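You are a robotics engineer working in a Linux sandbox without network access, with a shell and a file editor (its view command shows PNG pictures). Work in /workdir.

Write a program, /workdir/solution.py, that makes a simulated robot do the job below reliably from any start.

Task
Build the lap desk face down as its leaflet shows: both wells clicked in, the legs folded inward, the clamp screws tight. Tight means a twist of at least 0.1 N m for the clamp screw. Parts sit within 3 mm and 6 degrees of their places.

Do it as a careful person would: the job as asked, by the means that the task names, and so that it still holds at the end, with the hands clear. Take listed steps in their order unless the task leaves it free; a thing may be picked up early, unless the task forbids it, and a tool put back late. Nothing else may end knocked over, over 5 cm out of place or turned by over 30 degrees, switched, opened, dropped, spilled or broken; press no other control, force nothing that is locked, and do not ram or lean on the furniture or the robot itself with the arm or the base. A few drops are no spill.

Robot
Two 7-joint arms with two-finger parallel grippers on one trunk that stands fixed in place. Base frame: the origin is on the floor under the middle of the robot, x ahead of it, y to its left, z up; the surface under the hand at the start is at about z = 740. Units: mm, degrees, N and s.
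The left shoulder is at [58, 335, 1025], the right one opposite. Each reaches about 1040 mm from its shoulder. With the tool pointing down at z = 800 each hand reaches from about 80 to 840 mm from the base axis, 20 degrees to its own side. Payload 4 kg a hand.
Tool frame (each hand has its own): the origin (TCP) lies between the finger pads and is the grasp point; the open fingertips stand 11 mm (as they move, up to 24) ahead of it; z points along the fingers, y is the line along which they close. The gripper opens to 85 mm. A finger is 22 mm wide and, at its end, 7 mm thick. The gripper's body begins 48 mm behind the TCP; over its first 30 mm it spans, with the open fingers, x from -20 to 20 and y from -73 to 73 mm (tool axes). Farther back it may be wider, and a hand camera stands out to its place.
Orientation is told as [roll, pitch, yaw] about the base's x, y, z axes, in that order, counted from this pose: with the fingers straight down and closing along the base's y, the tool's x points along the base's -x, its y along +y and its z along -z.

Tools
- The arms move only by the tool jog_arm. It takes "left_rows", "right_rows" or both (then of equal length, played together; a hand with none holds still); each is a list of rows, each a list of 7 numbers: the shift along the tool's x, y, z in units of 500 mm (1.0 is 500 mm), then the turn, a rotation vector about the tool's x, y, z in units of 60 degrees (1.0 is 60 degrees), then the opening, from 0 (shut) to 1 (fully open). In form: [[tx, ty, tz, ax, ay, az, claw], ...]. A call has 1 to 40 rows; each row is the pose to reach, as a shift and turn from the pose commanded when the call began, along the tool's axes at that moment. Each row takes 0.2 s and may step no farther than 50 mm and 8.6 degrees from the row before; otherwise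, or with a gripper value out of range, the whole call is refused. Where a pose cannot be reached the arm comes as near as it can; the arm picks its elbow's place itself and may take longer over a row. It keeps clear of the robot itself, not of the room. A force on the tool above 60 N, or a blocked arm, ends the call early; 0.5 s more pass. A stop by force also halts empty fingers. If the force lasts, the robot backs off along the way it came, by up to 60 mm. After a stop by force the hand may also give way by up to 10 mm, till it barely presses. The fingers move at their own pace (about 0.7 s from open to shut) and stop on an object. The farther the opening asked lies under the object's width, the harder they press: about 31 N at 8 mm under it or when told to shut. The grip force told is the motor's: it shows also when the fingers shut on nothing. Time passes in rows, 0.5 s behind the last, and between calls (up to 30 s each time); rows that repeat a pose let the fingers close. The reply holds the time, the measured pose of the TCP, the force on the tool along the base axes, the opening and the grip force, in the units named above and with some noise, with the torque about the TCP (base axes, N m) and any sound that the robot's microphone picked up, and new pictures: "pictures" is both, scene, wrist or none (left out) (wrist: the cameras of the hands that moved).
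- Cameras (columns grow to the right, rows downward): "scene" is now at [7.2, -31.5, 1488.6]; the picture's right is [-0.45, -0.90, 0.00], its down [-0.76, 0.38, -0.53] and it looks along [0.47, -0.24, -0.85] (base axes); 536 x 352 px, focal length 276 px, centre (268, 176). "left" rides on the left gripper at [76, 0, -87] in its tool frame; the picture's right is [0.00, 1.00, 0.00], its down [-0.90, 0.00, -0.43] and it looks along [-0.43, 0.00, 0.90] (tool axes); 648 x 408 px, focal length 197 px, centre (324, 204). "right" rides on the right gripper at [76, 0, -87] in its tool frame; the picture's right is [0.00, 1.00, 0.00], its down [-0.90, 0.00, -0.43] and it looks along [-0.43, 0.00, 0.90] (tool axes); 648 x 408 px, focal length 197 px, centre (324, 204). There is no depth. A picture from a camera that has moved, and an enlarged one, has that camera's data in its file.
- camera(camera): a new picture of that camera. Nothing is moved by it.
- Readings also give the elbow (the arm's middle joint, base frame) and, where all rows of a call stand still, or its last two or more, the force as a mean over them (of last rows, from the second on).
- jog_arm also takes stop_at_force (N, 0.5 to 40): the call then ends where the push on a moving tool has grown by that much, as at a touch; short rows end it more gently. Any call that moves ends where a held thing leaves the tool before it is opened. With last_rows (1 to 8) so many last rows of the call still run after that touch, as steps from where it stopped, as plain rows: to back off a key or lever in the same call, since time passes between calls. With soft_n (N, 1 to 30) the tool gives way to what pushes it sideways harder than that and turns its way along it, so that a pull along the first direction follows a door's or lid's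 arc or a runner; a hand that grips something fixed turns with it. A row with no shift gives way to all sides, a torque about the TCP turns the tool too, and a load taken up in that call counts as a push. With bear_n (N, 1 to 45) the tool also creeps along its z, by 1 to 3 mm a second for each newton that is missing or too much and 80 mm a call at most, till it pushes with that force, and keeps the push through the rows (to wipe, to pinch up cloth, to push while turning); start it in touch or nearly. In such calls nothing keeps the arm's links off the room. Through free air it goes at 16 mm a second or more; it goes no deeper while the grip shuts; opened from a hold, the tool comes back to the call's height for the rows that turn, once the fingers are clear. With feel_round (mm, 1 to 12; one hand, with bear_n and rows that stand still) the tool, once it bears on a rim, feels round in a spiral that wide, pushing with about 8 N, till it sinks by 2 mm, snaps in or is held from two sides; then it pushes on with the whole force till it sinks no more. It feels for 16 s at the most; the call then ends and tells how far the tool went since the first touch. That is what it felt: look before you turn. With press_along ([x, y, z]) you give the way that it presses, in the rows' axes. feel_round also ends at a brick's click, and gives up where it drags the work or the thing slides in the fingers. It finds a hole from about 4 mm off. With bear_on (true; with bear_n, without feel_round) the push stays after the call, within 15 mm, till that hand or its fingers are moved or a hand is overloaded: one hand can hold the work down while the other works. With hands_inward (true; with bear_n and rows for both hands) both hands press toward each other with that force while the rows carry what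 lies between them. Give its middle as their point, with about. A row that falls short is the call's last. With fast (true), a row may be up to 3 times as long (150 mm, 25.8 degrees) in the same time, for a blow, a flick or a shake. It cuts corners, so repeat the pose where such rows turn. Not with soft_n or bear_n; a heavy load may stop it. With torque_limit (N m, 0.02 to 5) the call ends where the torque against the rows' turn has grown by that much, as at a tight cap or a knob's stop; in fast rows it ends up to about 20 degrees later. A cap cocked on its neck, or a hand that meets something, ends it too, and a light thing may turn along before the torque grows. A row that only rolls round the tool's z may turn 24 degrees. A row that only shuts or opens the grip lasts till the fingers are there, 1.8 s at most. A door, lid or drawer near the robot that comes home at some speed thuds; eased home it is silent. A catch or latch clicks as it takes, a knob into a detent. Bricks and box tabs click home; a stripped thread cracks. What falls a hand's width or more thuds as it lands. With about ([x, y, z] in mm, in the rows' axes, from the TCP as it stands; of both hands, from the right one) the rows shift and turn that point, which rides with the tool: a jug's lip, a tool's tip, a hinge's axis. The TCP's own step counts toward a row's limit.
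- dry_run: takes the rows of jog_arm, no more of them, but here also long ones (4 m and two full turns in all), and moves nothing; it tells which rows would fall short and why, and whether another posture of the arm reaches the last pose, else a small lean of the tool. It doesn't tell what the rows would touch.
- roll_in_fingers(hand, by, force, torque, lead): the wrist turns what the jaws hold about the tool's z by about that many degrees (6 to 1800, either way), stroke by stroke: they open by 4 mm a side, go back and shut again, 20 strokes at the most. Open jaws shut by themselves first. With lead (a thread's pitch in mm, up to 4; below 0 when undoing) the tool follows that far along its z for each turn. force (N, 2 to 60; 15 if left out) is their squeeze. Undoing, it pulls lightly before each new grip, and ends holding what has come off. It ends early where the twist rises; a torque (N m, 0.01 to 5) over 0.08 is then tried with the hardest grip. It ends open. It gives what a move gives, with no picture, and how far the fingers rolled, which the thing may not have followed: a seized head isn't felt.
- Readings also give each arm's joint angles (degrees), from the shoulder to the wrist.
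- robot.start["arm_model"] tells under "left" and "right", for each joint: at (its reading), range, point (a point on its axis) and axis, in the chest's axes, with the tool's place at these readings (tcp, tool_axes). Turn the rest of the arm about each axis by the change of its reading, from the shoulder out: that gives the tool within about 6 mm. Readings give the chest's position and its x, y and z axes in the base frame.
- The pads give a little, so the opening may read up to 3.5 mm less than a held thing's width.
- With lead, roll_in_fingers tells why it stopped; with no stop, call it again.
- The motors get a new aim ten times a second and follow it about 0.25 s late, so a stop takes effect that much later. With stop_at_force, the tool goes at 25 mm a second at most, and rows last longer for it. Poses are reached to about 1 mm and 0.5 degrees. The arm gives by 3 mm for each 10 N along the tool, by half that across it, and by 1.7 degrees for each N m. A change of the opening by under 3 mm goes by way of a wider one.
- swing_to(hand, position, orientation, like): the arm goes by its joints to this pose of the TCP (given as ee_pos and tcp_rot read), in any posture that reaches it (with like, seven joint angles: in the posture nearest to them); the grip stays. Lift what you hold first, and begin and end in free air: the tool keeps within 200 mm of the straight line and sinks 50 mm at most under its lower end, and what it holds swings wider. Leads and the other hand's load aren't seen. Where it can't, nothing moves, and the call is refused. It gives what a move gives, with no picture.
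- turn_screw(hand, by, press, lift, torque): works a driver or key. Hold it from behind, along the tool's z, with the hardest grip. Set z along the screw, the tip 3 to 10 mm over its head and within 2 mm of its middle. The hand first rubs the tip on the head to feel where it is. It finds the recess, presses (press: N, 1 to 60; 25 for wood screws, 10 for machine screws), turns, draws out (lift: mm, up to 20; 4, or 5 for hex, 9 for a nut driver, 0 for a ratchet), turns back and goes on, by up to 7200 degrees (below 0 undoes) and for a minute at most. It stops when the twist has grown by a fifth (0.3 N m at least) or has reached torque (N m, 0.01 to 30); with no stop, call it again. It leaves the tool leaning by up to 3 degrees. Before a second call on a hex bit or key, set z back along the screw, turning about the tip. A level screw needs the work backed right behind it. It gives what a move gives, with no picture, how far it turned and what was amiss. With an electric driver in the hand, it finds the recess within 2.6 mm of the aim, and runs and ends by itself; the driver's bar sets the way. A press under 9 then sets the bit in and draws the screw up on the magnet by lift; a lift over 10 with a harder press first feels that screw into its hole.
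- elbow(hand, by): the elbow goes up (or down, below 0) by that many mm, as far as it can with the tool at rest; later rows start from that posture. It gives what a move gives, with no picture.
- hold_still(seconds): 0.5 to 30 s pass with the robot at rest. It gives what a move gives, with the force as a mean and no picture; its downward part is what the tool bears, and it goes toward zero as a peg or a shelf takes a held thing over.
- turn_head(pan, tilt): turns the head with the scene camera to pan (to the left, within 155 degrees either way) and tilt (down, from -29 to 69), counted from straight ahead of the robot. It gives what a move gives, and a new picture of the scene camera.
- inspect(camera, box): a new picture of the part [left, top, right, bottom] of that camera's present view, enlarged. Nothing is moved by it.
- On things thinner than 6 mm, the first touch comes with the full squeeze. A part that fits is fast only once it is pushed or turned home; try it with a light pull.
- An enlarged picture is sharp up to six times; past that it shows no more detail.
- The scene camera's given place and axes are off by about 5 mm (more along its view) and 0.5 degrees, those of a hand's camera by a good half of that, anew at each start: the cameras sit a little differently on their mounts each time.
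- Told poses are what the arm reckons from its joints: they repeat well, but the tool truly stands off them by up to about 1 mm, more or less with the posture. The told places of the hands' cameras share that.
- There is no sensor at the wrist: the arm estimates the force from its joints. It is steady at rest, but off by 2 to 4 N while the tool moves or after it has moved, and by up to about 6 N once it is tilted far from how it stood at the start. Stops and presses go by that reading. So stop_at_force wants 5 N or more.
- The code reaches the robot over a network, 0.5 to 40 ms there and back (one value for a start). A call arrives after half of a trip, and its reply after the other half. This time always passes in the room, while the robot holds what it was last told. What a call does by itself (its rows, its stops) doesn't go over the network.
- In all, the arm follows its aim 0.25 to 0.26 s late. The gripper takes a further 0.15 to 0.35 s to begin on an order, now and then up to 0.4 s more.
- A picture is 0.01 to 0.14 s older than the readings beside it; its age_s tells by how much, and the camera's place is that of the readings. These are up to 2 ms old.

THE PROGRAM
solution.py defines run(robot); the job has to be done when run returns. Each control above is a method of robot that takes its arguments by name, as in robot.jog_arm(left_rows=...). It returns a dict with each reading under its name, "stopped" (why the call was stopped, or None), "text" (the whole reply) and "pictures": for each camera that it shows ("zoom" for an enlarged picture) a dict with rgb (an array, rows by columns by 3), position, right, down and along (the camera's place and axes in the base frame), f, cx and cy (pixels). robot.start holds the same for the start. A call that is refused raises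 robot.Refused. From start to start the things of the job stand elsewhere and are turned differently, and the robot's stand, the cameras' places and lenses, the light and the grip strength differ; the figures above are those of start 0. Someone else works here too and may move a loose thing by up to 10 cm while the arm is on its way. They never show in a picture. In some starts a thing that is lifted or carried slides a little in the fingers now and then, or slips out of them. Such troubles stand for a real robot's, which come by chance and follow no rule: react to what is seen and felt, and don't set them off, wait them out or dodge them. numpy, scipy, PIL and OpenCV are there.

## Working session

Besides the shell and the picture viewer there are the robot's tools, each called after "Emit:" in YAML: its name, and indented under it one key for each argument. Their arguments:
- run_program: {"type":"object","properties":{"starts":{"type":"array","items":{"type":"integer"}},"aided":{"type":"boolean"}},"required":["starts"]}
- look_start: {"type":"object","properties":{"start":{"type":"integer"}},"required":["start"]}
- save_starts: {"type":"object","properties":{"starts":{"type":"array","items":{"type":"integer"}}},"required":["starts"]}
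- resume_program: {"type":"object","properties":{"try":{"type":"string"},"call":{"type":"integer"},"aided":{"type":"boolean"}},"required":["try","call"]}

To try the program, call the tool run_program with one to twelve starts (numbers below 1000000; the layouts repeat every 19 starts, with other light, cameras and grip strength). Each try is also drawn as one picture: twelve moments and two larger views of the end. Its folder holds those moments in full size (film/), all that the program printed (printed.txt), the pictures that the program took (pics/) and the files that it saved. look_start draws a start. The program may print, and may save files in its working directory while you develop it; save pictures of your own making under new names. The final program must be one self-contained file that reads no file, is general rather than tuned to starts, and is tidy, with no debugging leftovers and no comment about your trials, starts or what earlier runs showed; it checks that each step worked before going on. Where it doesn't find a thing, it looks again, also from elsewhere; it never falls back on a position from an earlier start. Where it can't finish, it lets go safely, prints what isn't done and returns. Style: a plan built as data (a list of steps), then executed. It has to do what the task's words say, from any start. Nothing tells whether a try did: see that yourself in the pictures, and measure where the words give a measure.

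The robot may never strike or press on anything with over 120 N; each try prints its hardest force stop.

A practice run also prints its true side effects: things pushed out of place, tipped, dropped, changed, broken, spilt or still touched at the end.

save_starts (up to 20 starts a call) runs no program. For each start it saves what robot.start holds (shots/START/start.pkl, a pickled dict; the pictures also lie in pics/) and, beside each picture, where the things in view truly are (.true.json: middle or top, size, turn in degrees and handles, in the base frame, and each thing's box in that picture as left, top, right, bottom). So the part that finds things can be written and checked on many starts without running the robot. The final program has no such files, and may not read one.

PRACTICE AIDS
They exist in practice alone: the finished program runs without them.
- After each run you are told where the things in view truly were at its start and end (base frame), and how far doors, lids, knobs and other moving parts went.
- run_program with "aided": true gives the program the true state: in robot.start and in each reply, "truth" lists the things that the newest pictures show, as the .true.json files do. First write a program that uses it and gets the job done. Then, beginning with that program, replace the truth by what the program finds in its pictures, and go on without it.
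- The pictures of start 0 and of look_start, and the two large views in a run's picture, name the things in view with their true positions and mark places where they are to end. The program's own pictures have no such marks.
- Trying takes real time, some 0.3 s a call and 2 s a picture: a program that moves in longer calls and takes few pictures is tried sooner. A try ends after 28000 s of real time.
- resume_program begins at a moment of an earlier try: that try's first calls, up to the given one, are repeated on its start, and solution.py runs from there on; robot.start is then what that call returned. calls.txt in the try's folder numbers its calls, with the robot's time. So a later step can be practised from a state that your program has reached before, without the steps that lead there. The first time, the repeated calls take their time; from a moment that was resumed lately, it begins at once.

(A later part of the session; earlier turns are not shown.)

```bash
cd /workdir && cat src/a_geom.py src/b_parts.py src/c_vision.py
```

```text
"""Builds the lap desk face down: wells, legs, clamps, screws.

The head camera finds the parts. The hand cameras, calibrated on the board, measure each
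part before it is gripped, again in the fingers, and once more in its place.
Units are mm, degrees and N. A pose is a 4 x 4 matrix.
"""
import itertools
from contextlib import suppress
from copy import copy
from dataclasses import dataclass, field
from functools import cache, cached_property, partial
from operator import itemgetter

import cv2
import numpy as np
from scipy import ndimage, optimize
from scipy.spatial import Delaunay
from scipy.spatial.transform import Rotation

TABLE = 740.0
WORK_AREA = np.array([[190.0, -570.0], [880.0, 430.0]])
MAP_SCALE = 1.2     # px to a mm in overviews and maps of the work area


class Trouble(Exception):
    """A step did not go as planned."""


# ------------------------------------------------------------------------------- geometry

def pose(x=0.0, y=0.0, z=0.0, yaw=0.0, pitch=0.0, roll=0.0):
    angles = np.radians([yaw, pitch, roll])
    (cy, cp, cr), (sy, sp, sr) = np.cos(angles), np.sin(angles)
    return np.array([[cy * cp, cy * sp * sr - sy * cr, cy * sp * cr + sy * sr, x],
                     [sy * cp, sy * sp * sr + cy * cr, sy * sp * cr - cy * sr, y],
                     [-sp, cp * sr, cp * cr, z], [0, 0, 0, 1]])


def heading(T):
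    """A pose's turn about the vertical, told by its y axis."""
    return np.degrees(np.arctan2(-T[0, 1], T[1, 1]))


def shifted(T, x=0.0, y=0.0, z=0.0):
    T = T.copy()
    T[:3, 3] += x, y, z
    return T


def about(pivot, change, T):
    """Pose T after a change that is given in the pivot's frame."""
    return pivot @ change @ inv(pivot) @ T


def apply(T, points):
    return np.asarray(points, float) @ T[:3, :3].T + T[:3, 3]


def wrap(angle, period=360.0):
    return (angle + period / 2) % period - period / 2


def turn_between(A, B):
    """The rotation vector from pose A to pose B, in A's axes."""
    return Rotation.from_matrix(A[:3, :3].T @ B[:3, :3]).as_rotvec(degrees=True)


def apart(A, B):
    """The distance and the angle between two poses."""
    return norm(A[:3, 3] - B[:3, 3]), norm(turn_between(A, B))


def between(A, B, share):
    """The pose that lies a share of the way from A to B."""
    T = pose(*apply(inv(A), B[:3, 3]) * share)
    T[:3, :3] = Rotation.from_rotvec(turn_between(A, B) * share, degrees=True).as_matrix()
    return A @ T


def prism(a, b, r, *levels, x=0.0, y=0.0):
    """A rectangle of half sides a, b and corner radius r round (x, y), at each level."""
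    arc = np.linspace(0, np.pi / 2, 1 if r == 0 else int(3 + 2 * r ** 0.5))
    return np.array([(x + sx * (a - r) + r * np.cos(t), y + sy * (b - r) + r * np.sin(t), z)
                     for k, (sx, sy) in enumerate([(1, 1), (-1, 1), (-1, -1), (1, -1)])
                     for t in arc + k * np.pi / 2 for z in levels])


def lathe(*rings, x=0.0, y=0.0):
    """An upright round body, given as (radius, level) pairs."""
    return np.vstack([prism(r, r, r, z, x=x, y=y) for r, z in rings])


def rod(start, end, r, z):
    """A level round bar."""
    dx, dy = np.subtract(end, start)
    along = pose(*start, z, yaw=np.degrees(np.arctan2(dy, dx)), pitch=90)
    return apply(along, lathe((r, 0), (r, np.hypot(dx, dy))))


def disc(radius):
    return cv2.getStructuringElement(cv2.MORPH_ELLIPSE, (2 * int(radius) + 1,) * 2)


norm, inv, first = np.linalg.norm, np.linalg.inv, itemgetter(0)
DOWN = pose(pitch=180)


# ---------------------------------------------------------------------------------- parts

@dataclass(eq=False)
class Kind:
    """A sort of part. Its frame has the origin under its middle, as it stands in the desk."""
    name: str
    solids: list                                # convex bodies that make up its outline
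    tone: str                                   # how it stands out from the table
    period: int                                 # it looks the same after this turn (0: any)
    count: int = 1
    marks: list = field(default_factory=list)   # bodies or curves that are seen within it
    fine: list = field(default_factory=list)    # curves that are seen only from close by
    least: float = 0.45                         # the share of it that a close look has to find

    def __post_init__(self):
        self.points = np.vstack(self.solids)
        self.height = self.points[:, 2].max()
        self.radius = norm(self.points[:, :2], axis=1).max()
        self.outlines = [self.solids] + self.marks
        self.part, self.tumble, self.ways = self, np.eye(4), [self]

    def fallen(self, tumble, fine):
        """The same part as it lies after tipping over; `tumble` is its pose in the new frame."""
        way = Kind(self.name, [apply(tumble, solid) for solid in self.solids], self.tone, 360,
                   fine=[apply(tumble, curve) for curve in fine], least=0.38)
        way.part, way.tumble = self, tumble
        self.ways.append(way)
        return way

    def middle(self, T):
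        return apply(T, (0, 0, self.height / 2))

    @cached_property
    def underside(self):
        """Points spread over the bottom of each of the part's bodies."""
        grid = self.patch(0, 1 + self.radius / 50)[:, :2]
        soles = [solid[solid[:, 2] < solid[:, 2].min() + 0.75] for solid in self.solids]
        return np.array([(*xy, sole[:, 2].min()) for sole in soles
                         for xy in grid[Delaunay(sole[:, :2]).find_simplex(grid) >= 0]])

    def patch(self, margin, step=7):
        """Points just over the ground that the part covers, and a margin round it."""
        (x, y, _), (u, v, _) = self.points.min(axis=0) - margin, self.points.max(axis=0) + margin
        return np.mgrid[x:u:step, y:v:step, 1:2].reshape(3, -1).T

    def alike(self, T):
        """All poses in which the part looks as it does at T."""
        return [T @ pose(yaw=yaw) for yaw in range(0, 360, self.period or 15)]


@dataclass(eq=False)
class Thing:
    kind: Kind
    T: np.ndarray
    sureness: float = 1.0


def bearing(end, side):
    """The pair of blocks, with peg and cheeks, that takes a leg's hinge bar."""
    y = 52 * side
    return [prism(7.13, 10.43, 0, 12, 21.9, x=127.3 * end, y=y),
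            lathe((3, 21.9), (3, 29.5), x=127.4 * end, y=y),
            prism(7.7, 13.47, 0, 12, 21.9, x=153.4 * end, y=y),
            *(prism(7.7, 1.43, 0, 12, 25.15, x=153.4 * end, y=y + d) for d in (-12.04, 12.04))]


def leg_bars():
    bend = np.radians([0, 30, 60, 90])
    path = [(sx * 52 + 8 * np.cos(t), sy * 74 + 8 * np.sin(t))
            for k, (sx, sy) in enumerate([(1, 1), (-1, 1), (-1, -1), (1, -1)])
            for t in bend + k * np.pi / 2]
    return [rod(a, b, 5, 5) for a, b in zip(path, path[1:] + path[:1])]


def ridge(radius, level, spread, count):
    """The stretch of a ring round a screw that is on top when the screw lies."""
    return np.array([(-radius * np.cos(t), radius * np.sin(t), level)
                     for t in np.linspace(-spread, spread, count)])


CORNERS = list(itertools.product((1, -1), repeat=2))
RUBBER_FEET = [rod((60, 38 * side), (60, 66 * side), 5.4, 5) for side in (1, -1)]
FOOT_ENDS = [np.array([(60 + 5.3 * np.sin(t), y, 5 + 5.3 * np.cos(t))
                       for t in np.linspace(-1, 1, 40)]) for y in (-66, -38, 38, 66)]
SCREW_RIDGES = [ridge(2.8, z + 0.5, 0.7, 6) for z in range(1, 15)]
SCREW_RIDGES += [ridge(5.35, z, 1.2, 20) for z in (16.1, 19.3)]
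BOARD_RIM = prism(170, 110, 20, 0, 12)
BOARD_HOLES = [lathe((24.35, 12), x=77.4), prism(12.3, 42.2, 6.3, 12, x=-78)]
BEARINGS = [bearing(*corner) for corner in CORNERS]

BOARD = Kind("board", [prism(166.2, 106.3, 18, 12)], "green", 360, marks=[BOARD_HOLES] + BEARINGS)
PEN_WELL = Kind("pen well", [lathe((21.8, 0), (23.1, 1.5), (23.1, 9)),
                             lathe((28, 8.8), (28, 10.8)),
                             lathe((23, 10), (23, 25), (21.5, 26.5))], "grey", 0, least=0.65)
CRAYON_WELL = Kind("crayon well", [prism(12, 42, 6, 1, 9.5), prism(16, 46, 10, 9.2, 10.4),
                                   np.vstack([prism(11.6, 41.5, 5.6, 10),
                                              prism(10.6, 40.5, 4.7, 23.7)])],
                   "pink", 180, least=0.65)
LEG = Kind("leg", leg_bars(), "busy", 360, 2, FOOT_ENDS)
CLAMP = Kind("clamp", [prism(19.9, 9.88, 0, 0, 8.6)], "grey", 180, 4,
             [[lathe((3.52, 8.6), x=x) for x in (-12.55, 12.55)]])
SCREW = Kind("screw", [lathe((2.1, 0), (2.9, 0.8), (2.9, 16.1)),
                       lathe((5.35, 16.1), (5.35, 19.3), (4.35, 20.65))], "busy", 0, 4,
             [[lathe((4.35, 20.65))], [lathe((2.87, 20.65))]])
LYING_SCREW = SCREW.fallen(pose(-10, 0, 2.6, pitch=80.5), SCREW_RIDGES)
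SCREW_HEAD = Kind("screw head", SCREW.solids[1:], "busy", 0, 4, SCREW.marks)


# --------------------------------------------------------------------------------- vision

def camera_pose(picture):
    T = pose(*picture["position"])
    axes = np.transpose([picture["right"], picture["down"], picture["along"]])
    T[:3, :3] = Rotation.from_matrix(axes).as_matrix()
    return T


def projection(lens, camera):
    f, u, v = lens["f"], lens["cx"] - 0.5, lens["cy"] - 0.5
    return [[f, 0, u], [0, f, v], [0, 0, 1]] @ inv(camera)[:3]


def project(lens, camera, points):
    q = apply(projection(lens, camera), points)
    return q[:, :2] / np.maximum(q[:, 2:], 1)


class View:
    """Pictures redrawn as seen straight down from their camera's place, `scale` px to a mm."""

    def __init__(self, pictures, camera, low, high, level, scale):
        self.camera, self.eye = camera, camera[:3, 3]
        self.low, self.level, self.scale = np.asarray(low, float), level, scale
        columns, rows = ((high - self.low) * scale).astype(int)
        to_table = np.array([[1 / scale, 0, low[0]], [0, 1 / scale, low[1]], [0, 0, level],
                             [0, 0, 1]])
        self.rgb = np.zeros((rows, columns, 3), np.float32)
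        weight = np.zeros((rows, columns), np.float32)
        for picture in pictures:
            warp = partial(cv2.warpPerspective, M=projection(picture, camera) @ to_table,
                           dsize=(columns, rows), flags=cv2.INTER_CUBIC | cv2.WARP_INVERSE_MAP,
                           borderMode=cv2.BORDER_REPLICATE)
            ramps = [np.minimum(np.arange(n), np.arange(n)[::-1]) for n in picture["rgb"].shape[:2]]
            inset = warp(np.float32(np.minimum.outer(*ramps))).clip(1e-3, 30)
            self.rgb += inset[..., None] * warp(np.float32(picture["rgb"])).clip(0, 255)
            weight += inset
        self.rgb /= weight[..., None]
        self.seen = np.uint8(weight > 2)

    def px(self, points):
        spread = (self.eye[2] - self.level) / np.maximum(self.eye[2] - points[..., 2:], 5)
        return (self.eye[:2] + (points[..., :2] - self.eye[:2]) * spread - self.low) * self.scale

    def point(self, uv, z):
        ray = np.asarray(uv) / self.scale + self.low - self.eye[:2]
        xy = self.eye[:2] + ray * (self.eye[2] - z) / (self.eye[2] - self.level)
        return np.concatenate([xy, np.full_like(xy[..., :1], z)], axis=-1)

    def across(self, points, others):
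        """How far points lie from their counterparts at the most, across the line of sight."""
        rays = points - self.eye
        return (norm(np.cross(rays, others - points), axis=1) / norm(rays, axis=1)).max()

    def cover(self, solids, T, margin=0.0):
        """The pixels that solids at pose T take up."""
        mask = np.zeros_like(self.seen)
        for solid in solids:
            fill(mask, self.px(apply(T, solid)))
        return cv2.dilate(mask, disc(margin * self.scale)) > 0

    def hide(self, solids, T, margin):
        self.seen[self.cover(solids, T, margin)] = 0

    @cached_property
    def tones(self):
        """From 0 to 1, how far each pixel has a certain look, with the table as the norm."""
        seen = self.seen > 0
        red, green, blue = np.moveaxis(np.log(cv2.GaussianBlur(self.rgb, (0, 0), 1) + 8), 2, 0)
        warm, cool = (c - green - np.median((c - green)[seen]) for c in (red, blue))
        shade = np.percentile(red[seen], 60) - red
        slope = norm(np.gradient(red + green + blue), axis=0) * self.scale / 3
        plain = np.minimum((cool - 0.15) / 0.1, (-warm - 0.03) / 0.05)
        tones = dict(dark=(shade - 0.5) / 0.4,
                     grey=np.minimum(np.maximum(plain, (shade - 0.9) / 0.2), (shade - 0.15) / 0.1),
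                     white=np.minimum(plain, (0.25 - shade) / 0.1),
                     pink=(warm - 0.3) / 0.2,
                     green=np.minimum((-warm - 0.12) / 0.08, (0.26 - cool) / 0.1) * (shade < 0.35),
                     wood=(0.2 - np.hypot(warm, cool)) / 0.1,
                     busy=(slope - 1.5 * np.median(slope[seen]) - 0.005) / 0.03)
        return {name: np.float32(tone.clip(0, 1)) for name, tone in tones.items()}

    @cached_property
    def edges(self):
        """Each pixel's edge as a complex number: its strength, and twice its direction."""
        doubled = np.zeros(self.seen.shape, np.complex64)
        for colour in cv2.split(self.rgb):
            down, right = np.gradient(np.log(cv2.GaussianBlur(colour, (0, 0), 1) + 20))
            doubled += (right + 1j * down) ** 2 / 3
        return doubled / (abs(doubled) + 1e-4) ** 0.8

    @cached_property
    def matt(self):
        """The same view without the glints along bars, which would pass for their edges."""
        view = copy(self)
        view.rgb = cv2.morphologyEx(self.rgb, cv2.MORPH_OPEN, disc(3 * self.scale))
        vars(view).pop("edges", None)
        return view


def fill(mask, uv, value=1):
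    hull = cv2.convexHull(np.float32(uv.clip(-2e4, 2e4)))
    cv2.fillConvexPoly(mask, np.int32(hull * 16), float(value), shift=4)


def silhouette(view, solids, T):
    """The points on a curve, or on the joint outline of solids, and their normals in the view."""
    if isinstance(solids, np.ndarray):
        tangent = np.gradient(view.px(apply(T, solids)), axis=0)
        return solids, tangent[:, ::-1] * [1, -1] / norm(tangent, axis=1, keepdims=True)
    hulls = []
    for solid in solids:
        uv = view.px(apply(T, solid))
        order = cv2.convexHull(np.float32(uv), returnPoints=False)[:, 0]
        side = np.roll(uv[order], -1, axis=0) - uv[order]
        length = norm(side, axis=1)
        order, side, length = (a[length > 1e-2] for a in (order, side, length))
        hulls.append((solid[order], uv[order], side[:, ::-1] * [1, -1] / length[:, None], length))
    points, normals = [], []
    for corners, uv, normal, length in hulls:
        run = np.r_[0, np.cumsum(length)]
        at = np.interp(np.arange(1, run[-1], 3), run, np.arange(len(run)))
        k = at.astype(int)
        spots = corners[k] + (np.roll(corners, -1, axis=0) - corners)[k] * (at - k)[:, None]
        outside = view.px(apply(T, spots)) + normal[k]
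        free = np.ones(len(k), bool)
        for _, other, out, _ in hulls:
            if other is not uv:
                free &= (outside @ out.T - (other * out).sum(axis=1)).max(axis=1) > 0
        points.append(spots[free])
        normals.append(normal[k][free])
    return np.vstack(points), np.vstack(normals)


def sample(image, uv):
    return cv2.remap(image, np.float32(uv), None, cv2.INTER_LINEAR)


def visible_outline(view, outlines, T, open_to_view):
    """The outlines' points that can be seen, with their normals and pixels."""
    points, normals = map(np.vstack, zip(*(silhouette(view, s, T) for s in outlines)))
    uv = view.px(apply(T, points))
    beside = uv[:, None] + normals[:, None] * np.array([[-2], [2]])
    shown = sample(open_to_view, beside).min(axis=1) > 0
    return points[shown], normals[shown], uv[shown]


def slide(view, outlines, T, span, open_to_view, rail):
    """Shifts the outlines by up to `span` to where they meet most edges: (merit, pose).

    With a rail, they are shifted only along its x axis.
    """
    points, normals, uv = visible_outline(view, outlines, T, open_to_view)
    if not len(points):
        return 0.0, T
    far, uv = int(span * view.scale), np.round(uv).astype(int)
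    (u, v), (width, height) = uv.min(axis=0), np.ptp(uv, axis=0) + 1
    wanted = np.zeros((height, width), np.complex64)
    wanted[uv[:, 1] - v, uv[:, 0] - u] = (normals @ [1, 1j]) ** 2
    window = np.ix_(np.arange(v - far, v + height + far).clip(0, len(view.seen) - 1),
                    np.arange(u - far, u + width + far).clip(0, len(view.seen.T) - 1))
    edges = view.edges[window] * open_to_view[window]
    merit = cv2.matchTemplate(*(np.dstack([z.real, z.imag]) for z in (edges, wanted)), cv2.TM_CCORR)
    if rail is not None:
        aside = (np.dstack(np.indices(merit.shape)[::-1]) - far) @ rail[:2, 1]
        merit[abs(aside) > 1.2 * view.scale] = 0
    _, best, _, at = cv2.minMaxLoc(merit)
    middle = apply(T, points.mean(axis=0))
    there = view.point(view.px(middle) + at - far, middle[2])
    return best / len(points), shifted(T, *(there - middle))


def find_edges(view, outlines, T, reach, open_to_view):
    """For each visible outline point: the point, its normal, the nearby edge and its clarity."""
    points, normals, uv = visible_outline(view, outlines, T, open_to_view)
    if not len(points):
        return points, normals, uv, np.zeros(0)
    steps = np.arange(-reach - 3, reach + 3.1, 0.5)
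    line = uv[:, None] + normals[:, None] * steps[:, None]
    along = (normals[:, ::-1] * [1, -1])[:, None]
    profile = sum(sample(view.rgb, line + k * along) for k in (-1.5, -0.5, 0.5, 1.5)) / 4
    slope = 2 * norm(ndimage.gaussian_filter1d(profile, 1.6, axis=1, order=1), axis=2)
    peak = (slope >= np.roll(slope, 1, 1)) & (slope >= np.roll(slope, -1, 1))
    peak &= (abs(steps) <= reach) & (sample(open_to_view, line) > 0)
    merit = peak * np.sqrt(slope) * np.exp(-(steps / reach) ** 2)
    row, k = np.arange(len(uv)), merit.argmax(axis=1)
    a, b, c = (slope[row, k + d] for d in (-1, 0, 1))
    offset = steps[k] + 0.25 * (a - c) / np.minimum(a - 2 * b + c, -1e-6) * peak[row, k]
    clarity = ((b - 2) / (2 + 0.06 * profile[row, k].mean(axis=1))).clip(0, 1) * peak[row, k]
    return points, normals, uv + normals * offset[:, None], clarity


def unhidden(view, hidden):
    mask = np.pad(view.seen[1:-1, 1:-1], 1)
    for thing in hidden:
        mask[view.cover(thing.kind.solids, thing.T, 1.2)] = 0
    return mask


def fit(views, masks, outlines, place, spread, reaches=(7, 5, 4, 3, 2.5, 2)):
    """Lays the outlines at place(x, view) onto the views' edges.

    `spread` is how far each number of x is expected to be from 0. Gives x and the share of
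    the outline that was found.
    """
    spread = np.asarray(spread, float)
    free = np.flatnonzero(spread)
    x = np.zeros(len(spread))

    def misses(x):
        return np.concatenate([((v.px(apply(place(x, v), points)) - uv) * normals).sum(axis=1)
                               for v, (points, normals, uv, _) in zip(views, edges)])

    for reach in reaches:
        edges = [find_edges(v, outlines, place(x, v), reach, m) for v, m in zip(views, masks)]
        clarity = np.concatenate([e[3] for e in edges])
        if clarity.sum() < 6:
            return x, 0.0
        miss = misses(x)
        J = np.transpose([(misses(x + 0.01 * np.eye(len(x))[i]) - miss) / 0.01 for i in free])
        step = np.zeros(len(free))
        for _ in range(6):
            weight = clarity / (reach ** 2 + 9 * (miss + J @ step) ** 2)
            step = -np.linalg.solve((J.T * weight) @ J + np.diag(spread[free] ** -2),
                                    (J.T * weight) @ miss + x[free] / spread[free] ** 2)
        x[free] += step
    return x, float(np.mean(clarity * (abs(misses(x)) < 1.2)))


def refine(view, kind, guesses, span, spread, hand=None, hidden=()):
    """A part's pose within `span` of one of the guesses, and the share of it that was found.

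    `spread` holds x, y, z, yaw, pitch, roll in the base's axes, or those of a hand that holds it.
    """
    view, mask = view.matt if kind is LEG else view, unhidden(view, hidden)
    outlines = kind.outlines + (kind.fine if view.scale > 3 and hand is None else [])
    _, T = max((slide(view, outlines, T, span, mask, hand) for T in guesses), key=first)
    pivot = np.eye(4) if hand is None else hand.copy()
    pivot[:3, 3] = kind.middle(T)
    x, score = fit([view], [mask], outlines, lambda x, _: about(pivot, pose(*x), T), spread)
    return about(pivot, pose(*x), T), score


def refine_propped(view, kind, T, span, hidden):
    """The same for a part that lies on something, so that its height and tilt are unsure."""
    def place(x):
        there = view.point(view.px(middle), middle[2] + x[0])
        return pose(*there, heading(T) + x[1], *x[2:]) @ pose(z=-kind.height / 2)

    def misfit(x):
        return -slide(view, kind.outlines, place(x), span, mask, None)[0]

    middle, mask = kind.middle(T), unhidden(view, hidden)
    if kind.tone != "busy":     # the glints on bare metal would mislead so wide a search
        bounds = np.outer((12, 12, 32, 32), (-1, 1))
        T = place(optimize.differential_evolution(misfit, bounds, maxiter=25, popsize=8, seed=0,
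                                                  polish=False).x)
    play = min(5, 120 / kind.radius)
    spread = 3, 3, 2, 4 * bool(kind.period), play, play
    return refine(view, kind, [T], span, spread, hidden=hidden)


def clearer(expected, rival):
    """Of two fits the expected one, unless its rival is clearly better."""
    return rival if rival[1] > expected[1] + 0.1 else expected


def calibrate(views, board, board_spread, hidden):
    """The board's pose, the camera's offset from its told place, and the share found."""
    def place(x, view):
        return view.camera @ inv(view.camera @ pose(*x[:6])) @ board @ pose(*x[6:])

    def misses(x):
        return np.r_[np.ravel([apply(place(x, view) - T, BOARD.points[::6])
                               for view, T in zip(views, apparent)]), x / spread]

    spread = np.array((4, 4, 5, 0.4, 0.4, 0.4) + board_spread)
    apparent = []
    for view in views:
        guesses = [board @ pose(z=z * (view.eye[2] - TABLE), yaw=yaw)
                   for z in (-0.02, -0.01, 0, 0.01, 0.02) for yaw in (-1, 0, 1)]
        apparent.append(refine(view, BOARD, guesses, 35, (5, 5, 8, 2, 0.4, 0.4),
                               hidden=hidden)[0])
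    rough = optimize.least_squares(misses, np.zeros(len(spread))).x
    x, score = fit(views, [unhidden(view, hidden) for view in views], BOARD.outlines,
                   lambda x, view: place(rough + x, view), spread, (3, 2, 1.5))
    return board @ pose(*(rough + x)[6:]), pose(*(rough + x)[:6]), score
```

```bash
cd /workdir && cat src/d_arm.py src/e_survey.py
```

```text
# ----------------------------------------------------------------------------------- arms

def fingertips(gap):
    """How far the fingertips stand ahead of the TCP."""
    return np.interp(gap, (0, 11, 24, 40, 50, 68, 85), (23.7, 24.2, 23.6, 22.2, 20.4, 16.4, 10.7))


def fingers(gap):
    """The fingers and their linkage, as solids in the tool frame."""
    tip, face = fingertips(gap), gap / 2
    pad = [(11.2, face, face + 7.5, z) for z in (tip, tip - 38)]
    back = [(7.5, face + 7, face + 14.5, tip - 9), (13.5, face + 7, face + 26, tip - 38)]
    link = [(15, face + 1, face + 28, tip - 36), (20, face + 1, face + 30, tip - 42),
            (20, 3, 75, -78)]
    return [np.array([(sx * x, side * y, z) for x, inner, outer, z in sections
                      for sx in (1, -1) for y in (inner, outer)])
            for sections in (pad, back, link) for side in (1, -1)] + [prism(38, 38, 30, -68, -80)]


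@cache
def hand_points(gap):
    """Points on the outside of the hand and wrist, in the tool frame."""
    tip, face = fingertips(gap), gap / 2
    ridges = [(11, face, tip), (11, face + 4, tip), (11, face + 7.5, tip),
              (8, face + 15, tip - 8), (11, face + 20, tip - 22), (14, face + 26, tip - 36),
              (20, 73, -50)] + [(11, face + 4, tip - back) for back in (8, 16, 24)]
    return np.vstack([[(x * half, side * y, z) for half, y, z in ridges
                       for x in np.linspace(-1, 1, 5) for side in (1, -1)],
                      prism(28, 28, 0, -72, -130, x=85), lathe((47, -75), (47, -300))[::5]])


def enlarge(robot, camera, picture, low, high):
    """A new picture of the pixels from low to high of a camera's whole picture."""
    full = np.array(picture["rgb"].shape[1::-1])
    size = full * np.clip(((high - low) / full).max(), 1 / 6, 1)
    corner = np.clip((low + high - size) / 2, 0, full - size)
    box = np.r_[corner, corner + size].astype(int).tolist()
    return robot.inspect(camera=camera, box=box)["pictures"]["zoom"]


@dataclass
class Load:
    """A part in the fingers."""
    kind: Kind
    T: np.ndarray       # its pose in the tool frame
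    width: float
    origin: np.ndarray  # where it was taken from


class Arm:
    """One arm with its gripper and its camera."""

    def __init__(self, robot, name, sounds):
        self.robot, self.name, self.side = robot, name, 1 if name == "left" else -1
        model = robot.start["arm_model"][name]
        chain = np.array([*model["point"][1:6:2], model["tcp"]])
        self.upper, self.fore, self.hand = norm(np.diff(chain, axis=0), axis=1)
        self.shoulder = chain[0] + robot.start["chest position"]
        self.signs = np.array([-self.side, 1, self.side, 1, self.side, 1, self.side])
        self.home = pose(480, 365 * self.side, TABLE + 440, yaw=-90) @ DOWN
        self.load, self.calibrated, self.sounds = None, False, sounds
        self.read(robot.start)
        self.opening = min(self.gap, 85)
        self.lens = robot.camera(camera=name)["pictures"][name]
        self.mount = inv(self.T) @ camera_pose(self.lens)

    def read(self, reply, aim=None):
        """Takes in a reply's readings and notices when the load is gone.

        Rows count from the pose last commanded, so that is kept as long as the arm follows it.
        """
        self.reply = reply
        self.T = pose(*self.reading("ee_pos"), *self.reading("tcp_rot")[::-1]) @ DOWN
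        self.gap = self.reading("finger_gap")
        self.stopped = reply.get("stopped") or ""
        self.sounds += [(sound, self.T) for sound in ("snap", "pop") if sound in reply["text"]]
        follows = aim is not None and not self.stopped and max(apart(aim, self.T)) < 2.5
        self.aim = aim if follows else self.T
        if self.load and ("left the tool" in self.stopped or self.gap < self.load.width - 3):
            lost, self.load = self.load, None
            raise Trouble(f"the {lost.kind.name} slipped out of the fingers")

    def reading(self, name):
        return self.reply[f"{self.name}_{name}"]

    def bulk(self):
        """Points on the hand and on its load, in the tool frame."""
        held = [apply(self.load.T, self.load.kind.points)] if self.load else []
        return np.vstack([hand_points(round(self.gap))] + held)

    def posture(self, T):
        """The joint angles that come nearest to T with the elbow on top."""
        wrist = apply(T, (0, 0, -self.hand)) - self.shoulder
        bend = (wrist @ wrist - self.upper ** 2 - self.fore ** 2) / (2 * self.upper * self.fore)
        pan, elbow = np.arctan2(wrist[1], wrist[0]), np.arccos(bend.clip(-1, 1))
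        lift = np.arccos(wrist[2] / norm(wrist)) - np.arctan2(self.fore * np.sin(elbow),
                                                              self.upper + self.fore * bend)
        W = pose(yaw=np.degrees(pan), pitch=np.degrees(lift + elbow)).T @ T
        return np.degrees([pan, lift, 0, elbow, np.arctan2(W[1, 2], W[0, 2]),
                           np.arccos(W[2, 2].clip(-1, 1)), np.arctan2(-W[2, 1], W[2, 0])])

    def strain(self, T):
        """How awkward a pose is: 0 when it is easy, infinite when it is out of reach."""
        q = self.posture(T)
        if not (16 < q[3] < 143 and abs(q[4]) < 100 and 15 < q[5] < 113 and abs(q[6]) < 163):
            return np.inf
        return max(0, 36 - q[3], q[3] - 138, abs(q[6]) - 150) / 5

    def jog(self, offsets, **options):
        """Plays poses that are given in the present tool frame."""
        rows = [[*(T[:3, 3] / 500), *(turn_between(np.eye(4), T) / 60), self.opening / 85]
                for T in offsets]
        reply = self.robot.jog_arm(**{f"{self.name}_rows": np.array(rows).tolist()}, **options)
        self.read(reply, self.aim @ offsets[-1])

    def line(self, goal, step, rest=0, **options):
        """Goes straight toward a pose, `step` mm a row, and stays for `rest` more rows."""
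        distance, angle = apart(self.aim, goal)
        count = int(np.clip(max(distance / step, angle / 7) + 1, 1, 40 - rest))
        shares = np.r_[np.arange(1, count + 1) / count, [1] * rest]
        self.jog([inv(self.aim) @ between(self.aim, goal, share) for share in shares], **options)

    def expect(self, goal):
        distance, angle = apart(self.T, goal)
        if self.stopped or distance > 12 or angle > 5:
            raise Trouble(f"the {self.name} hand did not get there: {self.stopped or 'too far'}")

    def move(self, goal):
        """Goes straight to a pose through free air; short swings keep the elbow on top."""
        count = int(apart(self.aim, goal)[1] / 13)
        for T in [between(self.aim, goal, k / count) for k in range(1, count + 1)]:
            if self.strain(T) < np.inf:
                self.swing(T)
        self.line(goal, 25, rest=2)
        self.expect(goal)

    def feel(self, goal, step, force=7):
        """Goes toward a pose; tells whether it touched something on the way."""
        self.line(goal, step, stop_at_force=force)
        return bool(self.stopped)

    def swing(self, goal):
        angles = Rotation.from_matrix((goal @ DOWN)[:3, :3]).as_euler("xyz", degrees=True)
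        self.read(self.robot.swing_to(hand=self.name, position=goal[:3, 3].tolist(),
                                      orientation=angles.tolist(),
                                      like=(self.signs * self.posture(goal)).tolist()), goal)
        self.expect(goal)

    def raise_elbow(self):
        self.read(self.robot.elbow(hand=self.name, by=400))

    def roll(self, angle, step=23):
        """Turns the hand about its own axis; above 0 is the way that tightens."""
        turns = np.linspace(0, angle, int(abs(angle) / step) + 2)[1:]
        self.jog([pose(yaw=turn) for turn in turns])

    def open_to(self, gap):
        if abs(gap - self.opening) > 0.5:
            self.opening = gap
            self.jog([np.eye(4)] * 2)

    def view(self, picture, points, margin, scale=None):
        """The surroundings of some points in a picture of this hand, without its fingers."""
        camera = self.T @ self.mount
        eye, middle = camera[:3, 3], points.mean(axis=0)
        flat = (eye + (points - eye) * (middle[2] - eye[2]) / (points[:, 2:] - eye[2]))[:, :2]
        view = View([picture], camera, flat.min(axis=0) - margin, flat.max(axis=0) + margin,
                    middle[2], scale or 0.9 * picture["f"] / norm(middle - eye))
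        view.hide(fingers(self.gap), self.T, 0.8 if self.calibrated else 12)
        return view

    def look_around(self, spot, radius, scale):
        picture = self.robot.camera(camera=self.name)["pictures"][self.name]
        return self.view(picture, np.array([spot]), radius, scale)

    def look_at(self, points, margin):
        """An enlarged view of some points."""
        around = (points[:, None] + prism(margin, margin, margin, 0)[::3]).reshape(-1, 3)
        uv = project(self.lens, self.T @ self.mount, around)
        picture = enlarge(self.robot, self.name, self.lens, uv.min(axis=0), uv.max(axis=0))
        return self.view(picture, points, margin)


# --------------------------------------------------------------------------------- survey

FLAT = np.eye(4)
LEANS = [pose(z=18)] + [pose(z=14, yaw=yaw, pitch=9) @ pose(yaw=-yaw)      # of a leg on the board
                        for yaw in range(0, 360, 45)]


def photograph(robot, name, lens, camera):
    """Enlarged pictures that together show the work area."""
    area = prism(*np.ptp(WORK_AREA, axis=0) / 2, 0, TABLE) + [*WORK_AREA.mean(axis=0), 0]
    uv = project(lens, camera, area).clip(0, lens["rgb"].shape[1::-1])
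    low, high = uv.min(axis=0), uv.max(axis=0)
    size = (high - low) / [2.75, 1.88]
    corners = [low + (high - low - size) * [i, j] for i in (0, 0.5, 1) for j in (0, 1)]
    return [enlarge(robot, name, lens, corner, corner + size) for corner in corners]


def overview(pictures, camera):
    return View(pictures, camera, *WORK_AREA, TABLE + 5, MAP_SCALE)


def on_map(points):
    return (points[..., :2] - WORK_AREA[0]) * MAP_SCALE


def relief(board, things):
    """A map of how high the board and these things stand over the table."""
    bodies = [apply(board, solid) for solid in sum(BOARD.outlines, [BOARD_RIM])]
    bodies += [apply(thing.T, solid) for thing in things for solid in thing.kind.solids]
    height = np.zeros((np.ptp(WORK_AREA, axis=0)[::-1] * MAP_SCALE).astype(int), np.float32)
    for body in sorted(bodies, key=lambda body: body[:, 2].max()):
        fill(height, on_map(body), body[:, 2].max() - TABLE)
    return height


def resting(height, kind, T):
    """The pose in which a part comes to rest on a relief, straight under or over pose T."""
    level = pose(*kind.middle(T)[:2], TABLE, yaw=heading(T))
    x, y, z = kind.underside.T
    lift = ndimage.map_coordinates(height.T, on_map(apply(level, kind.underside)).T, order=0) - z
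    if lift.max() < 1:
        return level
    *slopes, rise = optimize.linprog((0, 0, 1), -np.c_[x, y, np.ones_like(z)], -lift,
                                     bounds=[(-0.5, 0.5), (-0.5, 0.5), (0, None)]).x
    pitch, roll = np.degrees(np.arctan(slopes))
    return level @ pose(z=rise, pitch=-pitch, roll=roll)


def scan(view, kind, count, lean=FLAT):
    """Rough poses on the table at which a part is seen to match its tone best."""
    shrink = 1.0 if kind.radius < 30 else 0.5
    scale = view.scale * shrink
    tone = cv2.resize(view.tones[kind.tone] * view.seen, None, fx=shrink, fy=shrink,
                      interpolation=cv2.INTER_AREA)
    middle = view.point(ndimage.center_of_mass(view.seen)[::-1], TABLE + kind.height / 2)
    half = int((kind.radius + kind.height + 10) * scale)
    best, yaws = np.zeros_like(tone), np.zeros_like(tone)
    for yaw in np.arange(0, np.clip(kind.period, 1, 180), min(20, 280 / kind.radius)):
        T = pose(*middle[:2], TABLE) @ lean @ pose(yaw=yaw)
        body = np.zeros((2 * half + 1,) * 2, np.uint8)
        for solid in kind.solids:
            fill(body, (view.px(apply(T, solid)) - view.px(kind.middle(T))) * shrink + half)
        match = cv2.filter2D(tone, -1, stencil(body, kind, scale), borderType=cv2.BORDER_CONSTANT)
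        yaws[match > best], best = yaw, np.maximum(match, best)
    for _ in range(count):
        _, match, _, at = cv2.minMaxLoc(best)
        if match < 0.2:
            return
        there = view.point((np.array(at) + 0.5) / shrink - 0.5, middle[2])
        yield pose(*there[:2], TABLE, yaw=yaws[at[::-1]])
        cv2.circle(best, at, int(max(14, kind.radius) * scale), -1, -1)


def stencil(body, kind, scale):
    """Weights that compare a body's pixels with a ring round it."""
    gap = 3 if kind.tone == "busy" else 1
    ring = cv2.dilate(body, disc((gap + 6) * scale)) - cv2.dilate(body, disc(gap * scale))
    return np.float32(body / max(body.sum(), 1) - ring / max(ring.sum(), 1))


def examine(view, kind, T, rise=0.0):
    """How surely a resting part is near pose T, from 0 to 1, and its pose."""
    turns = range(0, 360, 15) if kind is LYING_SCREW else [0]
    span = 5 + kind.radius * norm(T[2, :2]) / 2
    T, score = refine(view, kind, [T @ pose(yaw=turn) for turn in turns], span,
                      (3, 3, rise, 8, 0, 0))
    if kind in (LEG, BOARD):
        sign, tone = (RUBBER_FEET, "dark") if kind is LEG else (BOARD_HOLES[:1], "wood")
        T = max(T, T @ pose(yaw=180), key=lambda T: view.tones[tone][view.cover(sign, T)].sum())
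    body = np.uint8(view.cover(kind.solids, T))
    weights = stencil(body, kind, view.scale)
    weights = weights * view.seen if kind is LEG else np.minimum(weights, view.seen)
    return float((weights * view.tones[kind.tone]).sum()) * score, T


def find_board(view):
    found = [examine(view, BOARD, T, 10) for T in scan(view, BOARD, 1)]
    if not found or found[0][0] < 0.08:
        raise Trouble("the board is not to be seen")
    T = found[0][1]
    return pose(*view.point(view.px(T[:3, 3]), TABLE), yaw=heading(T))


def blobs(mask, radius):
    """The outlines of a mask's patches that are wider than a disc, the largest first."""
    mask = cv2.morphologyEx(np.uint8(mask), cv2.MORPH_OPEN, disc(radius))
    outlines = cv2.findContours(mask, cv2.RETR_EXTERNAL, cv2.CHAIN_APPROX_SIMPLE)[0]
    return sorted(outlines, key=cv2.contourArea, reverse=True)


def find_leaflet(view):
    """The pixels of the leaflet that stands at the back, and of all that is behind it."""
    paper = np.zeros_like(view.seen)
    broad = cv2.morphologyEx(view.seen * (view.tones["wood"] < 0.5), cv2.MORPH_OPEN,
                             np.ones((141, 1)))
    for outline in blobs(broad | (view.tones["white"] * view.seen > 0.5), 3):
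        if cv2.contourArea(outline) > 1500 and outline[..., 0].max() > paper.shape[1] * 0.9:
            fill(paper, outline[:, 0])
    paper[:, -1] = 1
    return np.maximum.accumulate(cv2.dilate(paper, np.ones((41, 7))), axis=1)


class Survey:
    """What overviews show: the table's bounds, the loose parts, and what else stands there.

    The first overview is that of the head. A find is doubted where a close look has failed,
    and where the first survey saw something that is no part of the desk.
    """

    def __init__(self, views, board, fitted, doubted, earlier):
        self.relief, self.fitted, self.doubted = relief(board, fitted), fitted, doubted
        head = views[0]
        rough = (head.tones["wood"] < 0.5) | (head.tones["busy"] > 0.5)
        u, v, _, _ = cv2.boundingRect(blobs(~rough & (head.seen > 0), 4)[0])
        self.front, self.wall, _ = head.point((u, v - 3), TABLE)
        for view in views:
            view.seen[:, :u] = view.seen[:v] = 0
        paper = find_leaflet(head)
        self.back = head.point((paper.any(axis=0).argmax(), 0), TABLE)[0]
        for view in views:
            face = ndimage.binary_erosion(view.cover(BOARD.solids, board), iterations=4)
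            view.seen[(paper > 0) | view.cover([BOARD_RIM], board, 4) & ~face] = 0
            for solids in BEARINGS:
                view.hide(solids, board, 3)
            for thing in fitted:
                view.hide(thing.kind.solids, thing.T, 3)
        self.loose, self.foreign = [], earlier.foreign if earlier else []
        self.find(views, LEG)
        self.find(views, LEG, LEANS)
        self.find(views, CRAYON_WELL)
        self.find(views, PEN_WELL)
        for view in views:
            view.hide(BOARD_HOLES, board, 3)    # their edges would pass for small parts
        self.find(views, CLAMP)
        self.find(views, SCREW)
        rough &= (cv2.erode(head.seen, disc(4)) > 0) & ~head.cover([BOARD_RIM], board, 4)
        patches = [outline for outline in blobs(rough, 1) if cv2.contourArea(outline) > 250]
        self.foreign, clutter = self.foreign or patches, np.zeros_like(paper)
        for outline in patches:
            if min(cv2.minAreaRect(outline)[1]) > 14:
                cv2.fillPoly(clutter, [outline], 1)
        clutter = cv2.erode(cv2.dilate(clutter, disc(7)), disc(9))
        self.ground = np.float32(np.maximum(35 * clutter, 5 * paper + 2.5 * paper.cumsum(axis=1)))

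    def trust(self, kind, T):
        spot = tuple(on_map(T[:3, 3]))
        foreign = any(cv2.pointPolygonTest(outline, spot, True) > -7 for outline in self.foreign)
        doubts = sum(thing.kind.part is kind.part and apart(T, thing.T)[0] < 15
                     for thing in self.doubted)
        high = T[2, 3] > TABLE + 25
        return 0.3 ** foreign * 0.6 ** doubts * 0.75 ** ((kind is not kind.part) + high)

    def rests(self, view, kind, T):
        """The poses in which a part may rest that is seen where it would be at T."""
        uv, found = view.px(kind.middle(T)), []
        for rise in range(0, 36, 4):
            x, y, _ = view.point(uv, TABLE + rise + kind.height / 2)
            rest = resting(self.relief, kind, pose(x, y, yaw=heading(T)))
            if abs(rest[2, 3] - TABLE - rise) < 3:
                found.append(rest)
        return found or [T]

    def find(self, views, kind, leans=(FLAT,)):
        """Adds the likeliest parts of a kind to the loose ones, as many as are missing."""
        count = kind.count - sum(thing.kind.part is kind for thing in self.fitted + self.loose)
        if not count:
            return
        found = []
        for view, way, lean in itertools.product(views, kind.ways, leans):
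            for T in scan(view, way, 3 * count + (24 if kind is SCREW else 1), lean):
                sureness, T = max((examine(view, way, rest) for rest in self.rests(view, way, T)),
                                  key=first)
                found.append(Thing(way, T, sureness * self.trust(way, T)))
        taken = []
        for thing in sorted(found, key=lambda thing: -thing.sureness):
            if thing.sureness > 0.1 and all(apart(thing.T, other.T)[0] > 15 for other in taken):
                taken.append(thing)
        self.loose += taken[:count]
        for view, thing in itertools.product(views, taken[:count]):
            view.hide(thing.kind.solids, thing.T, 3)
```

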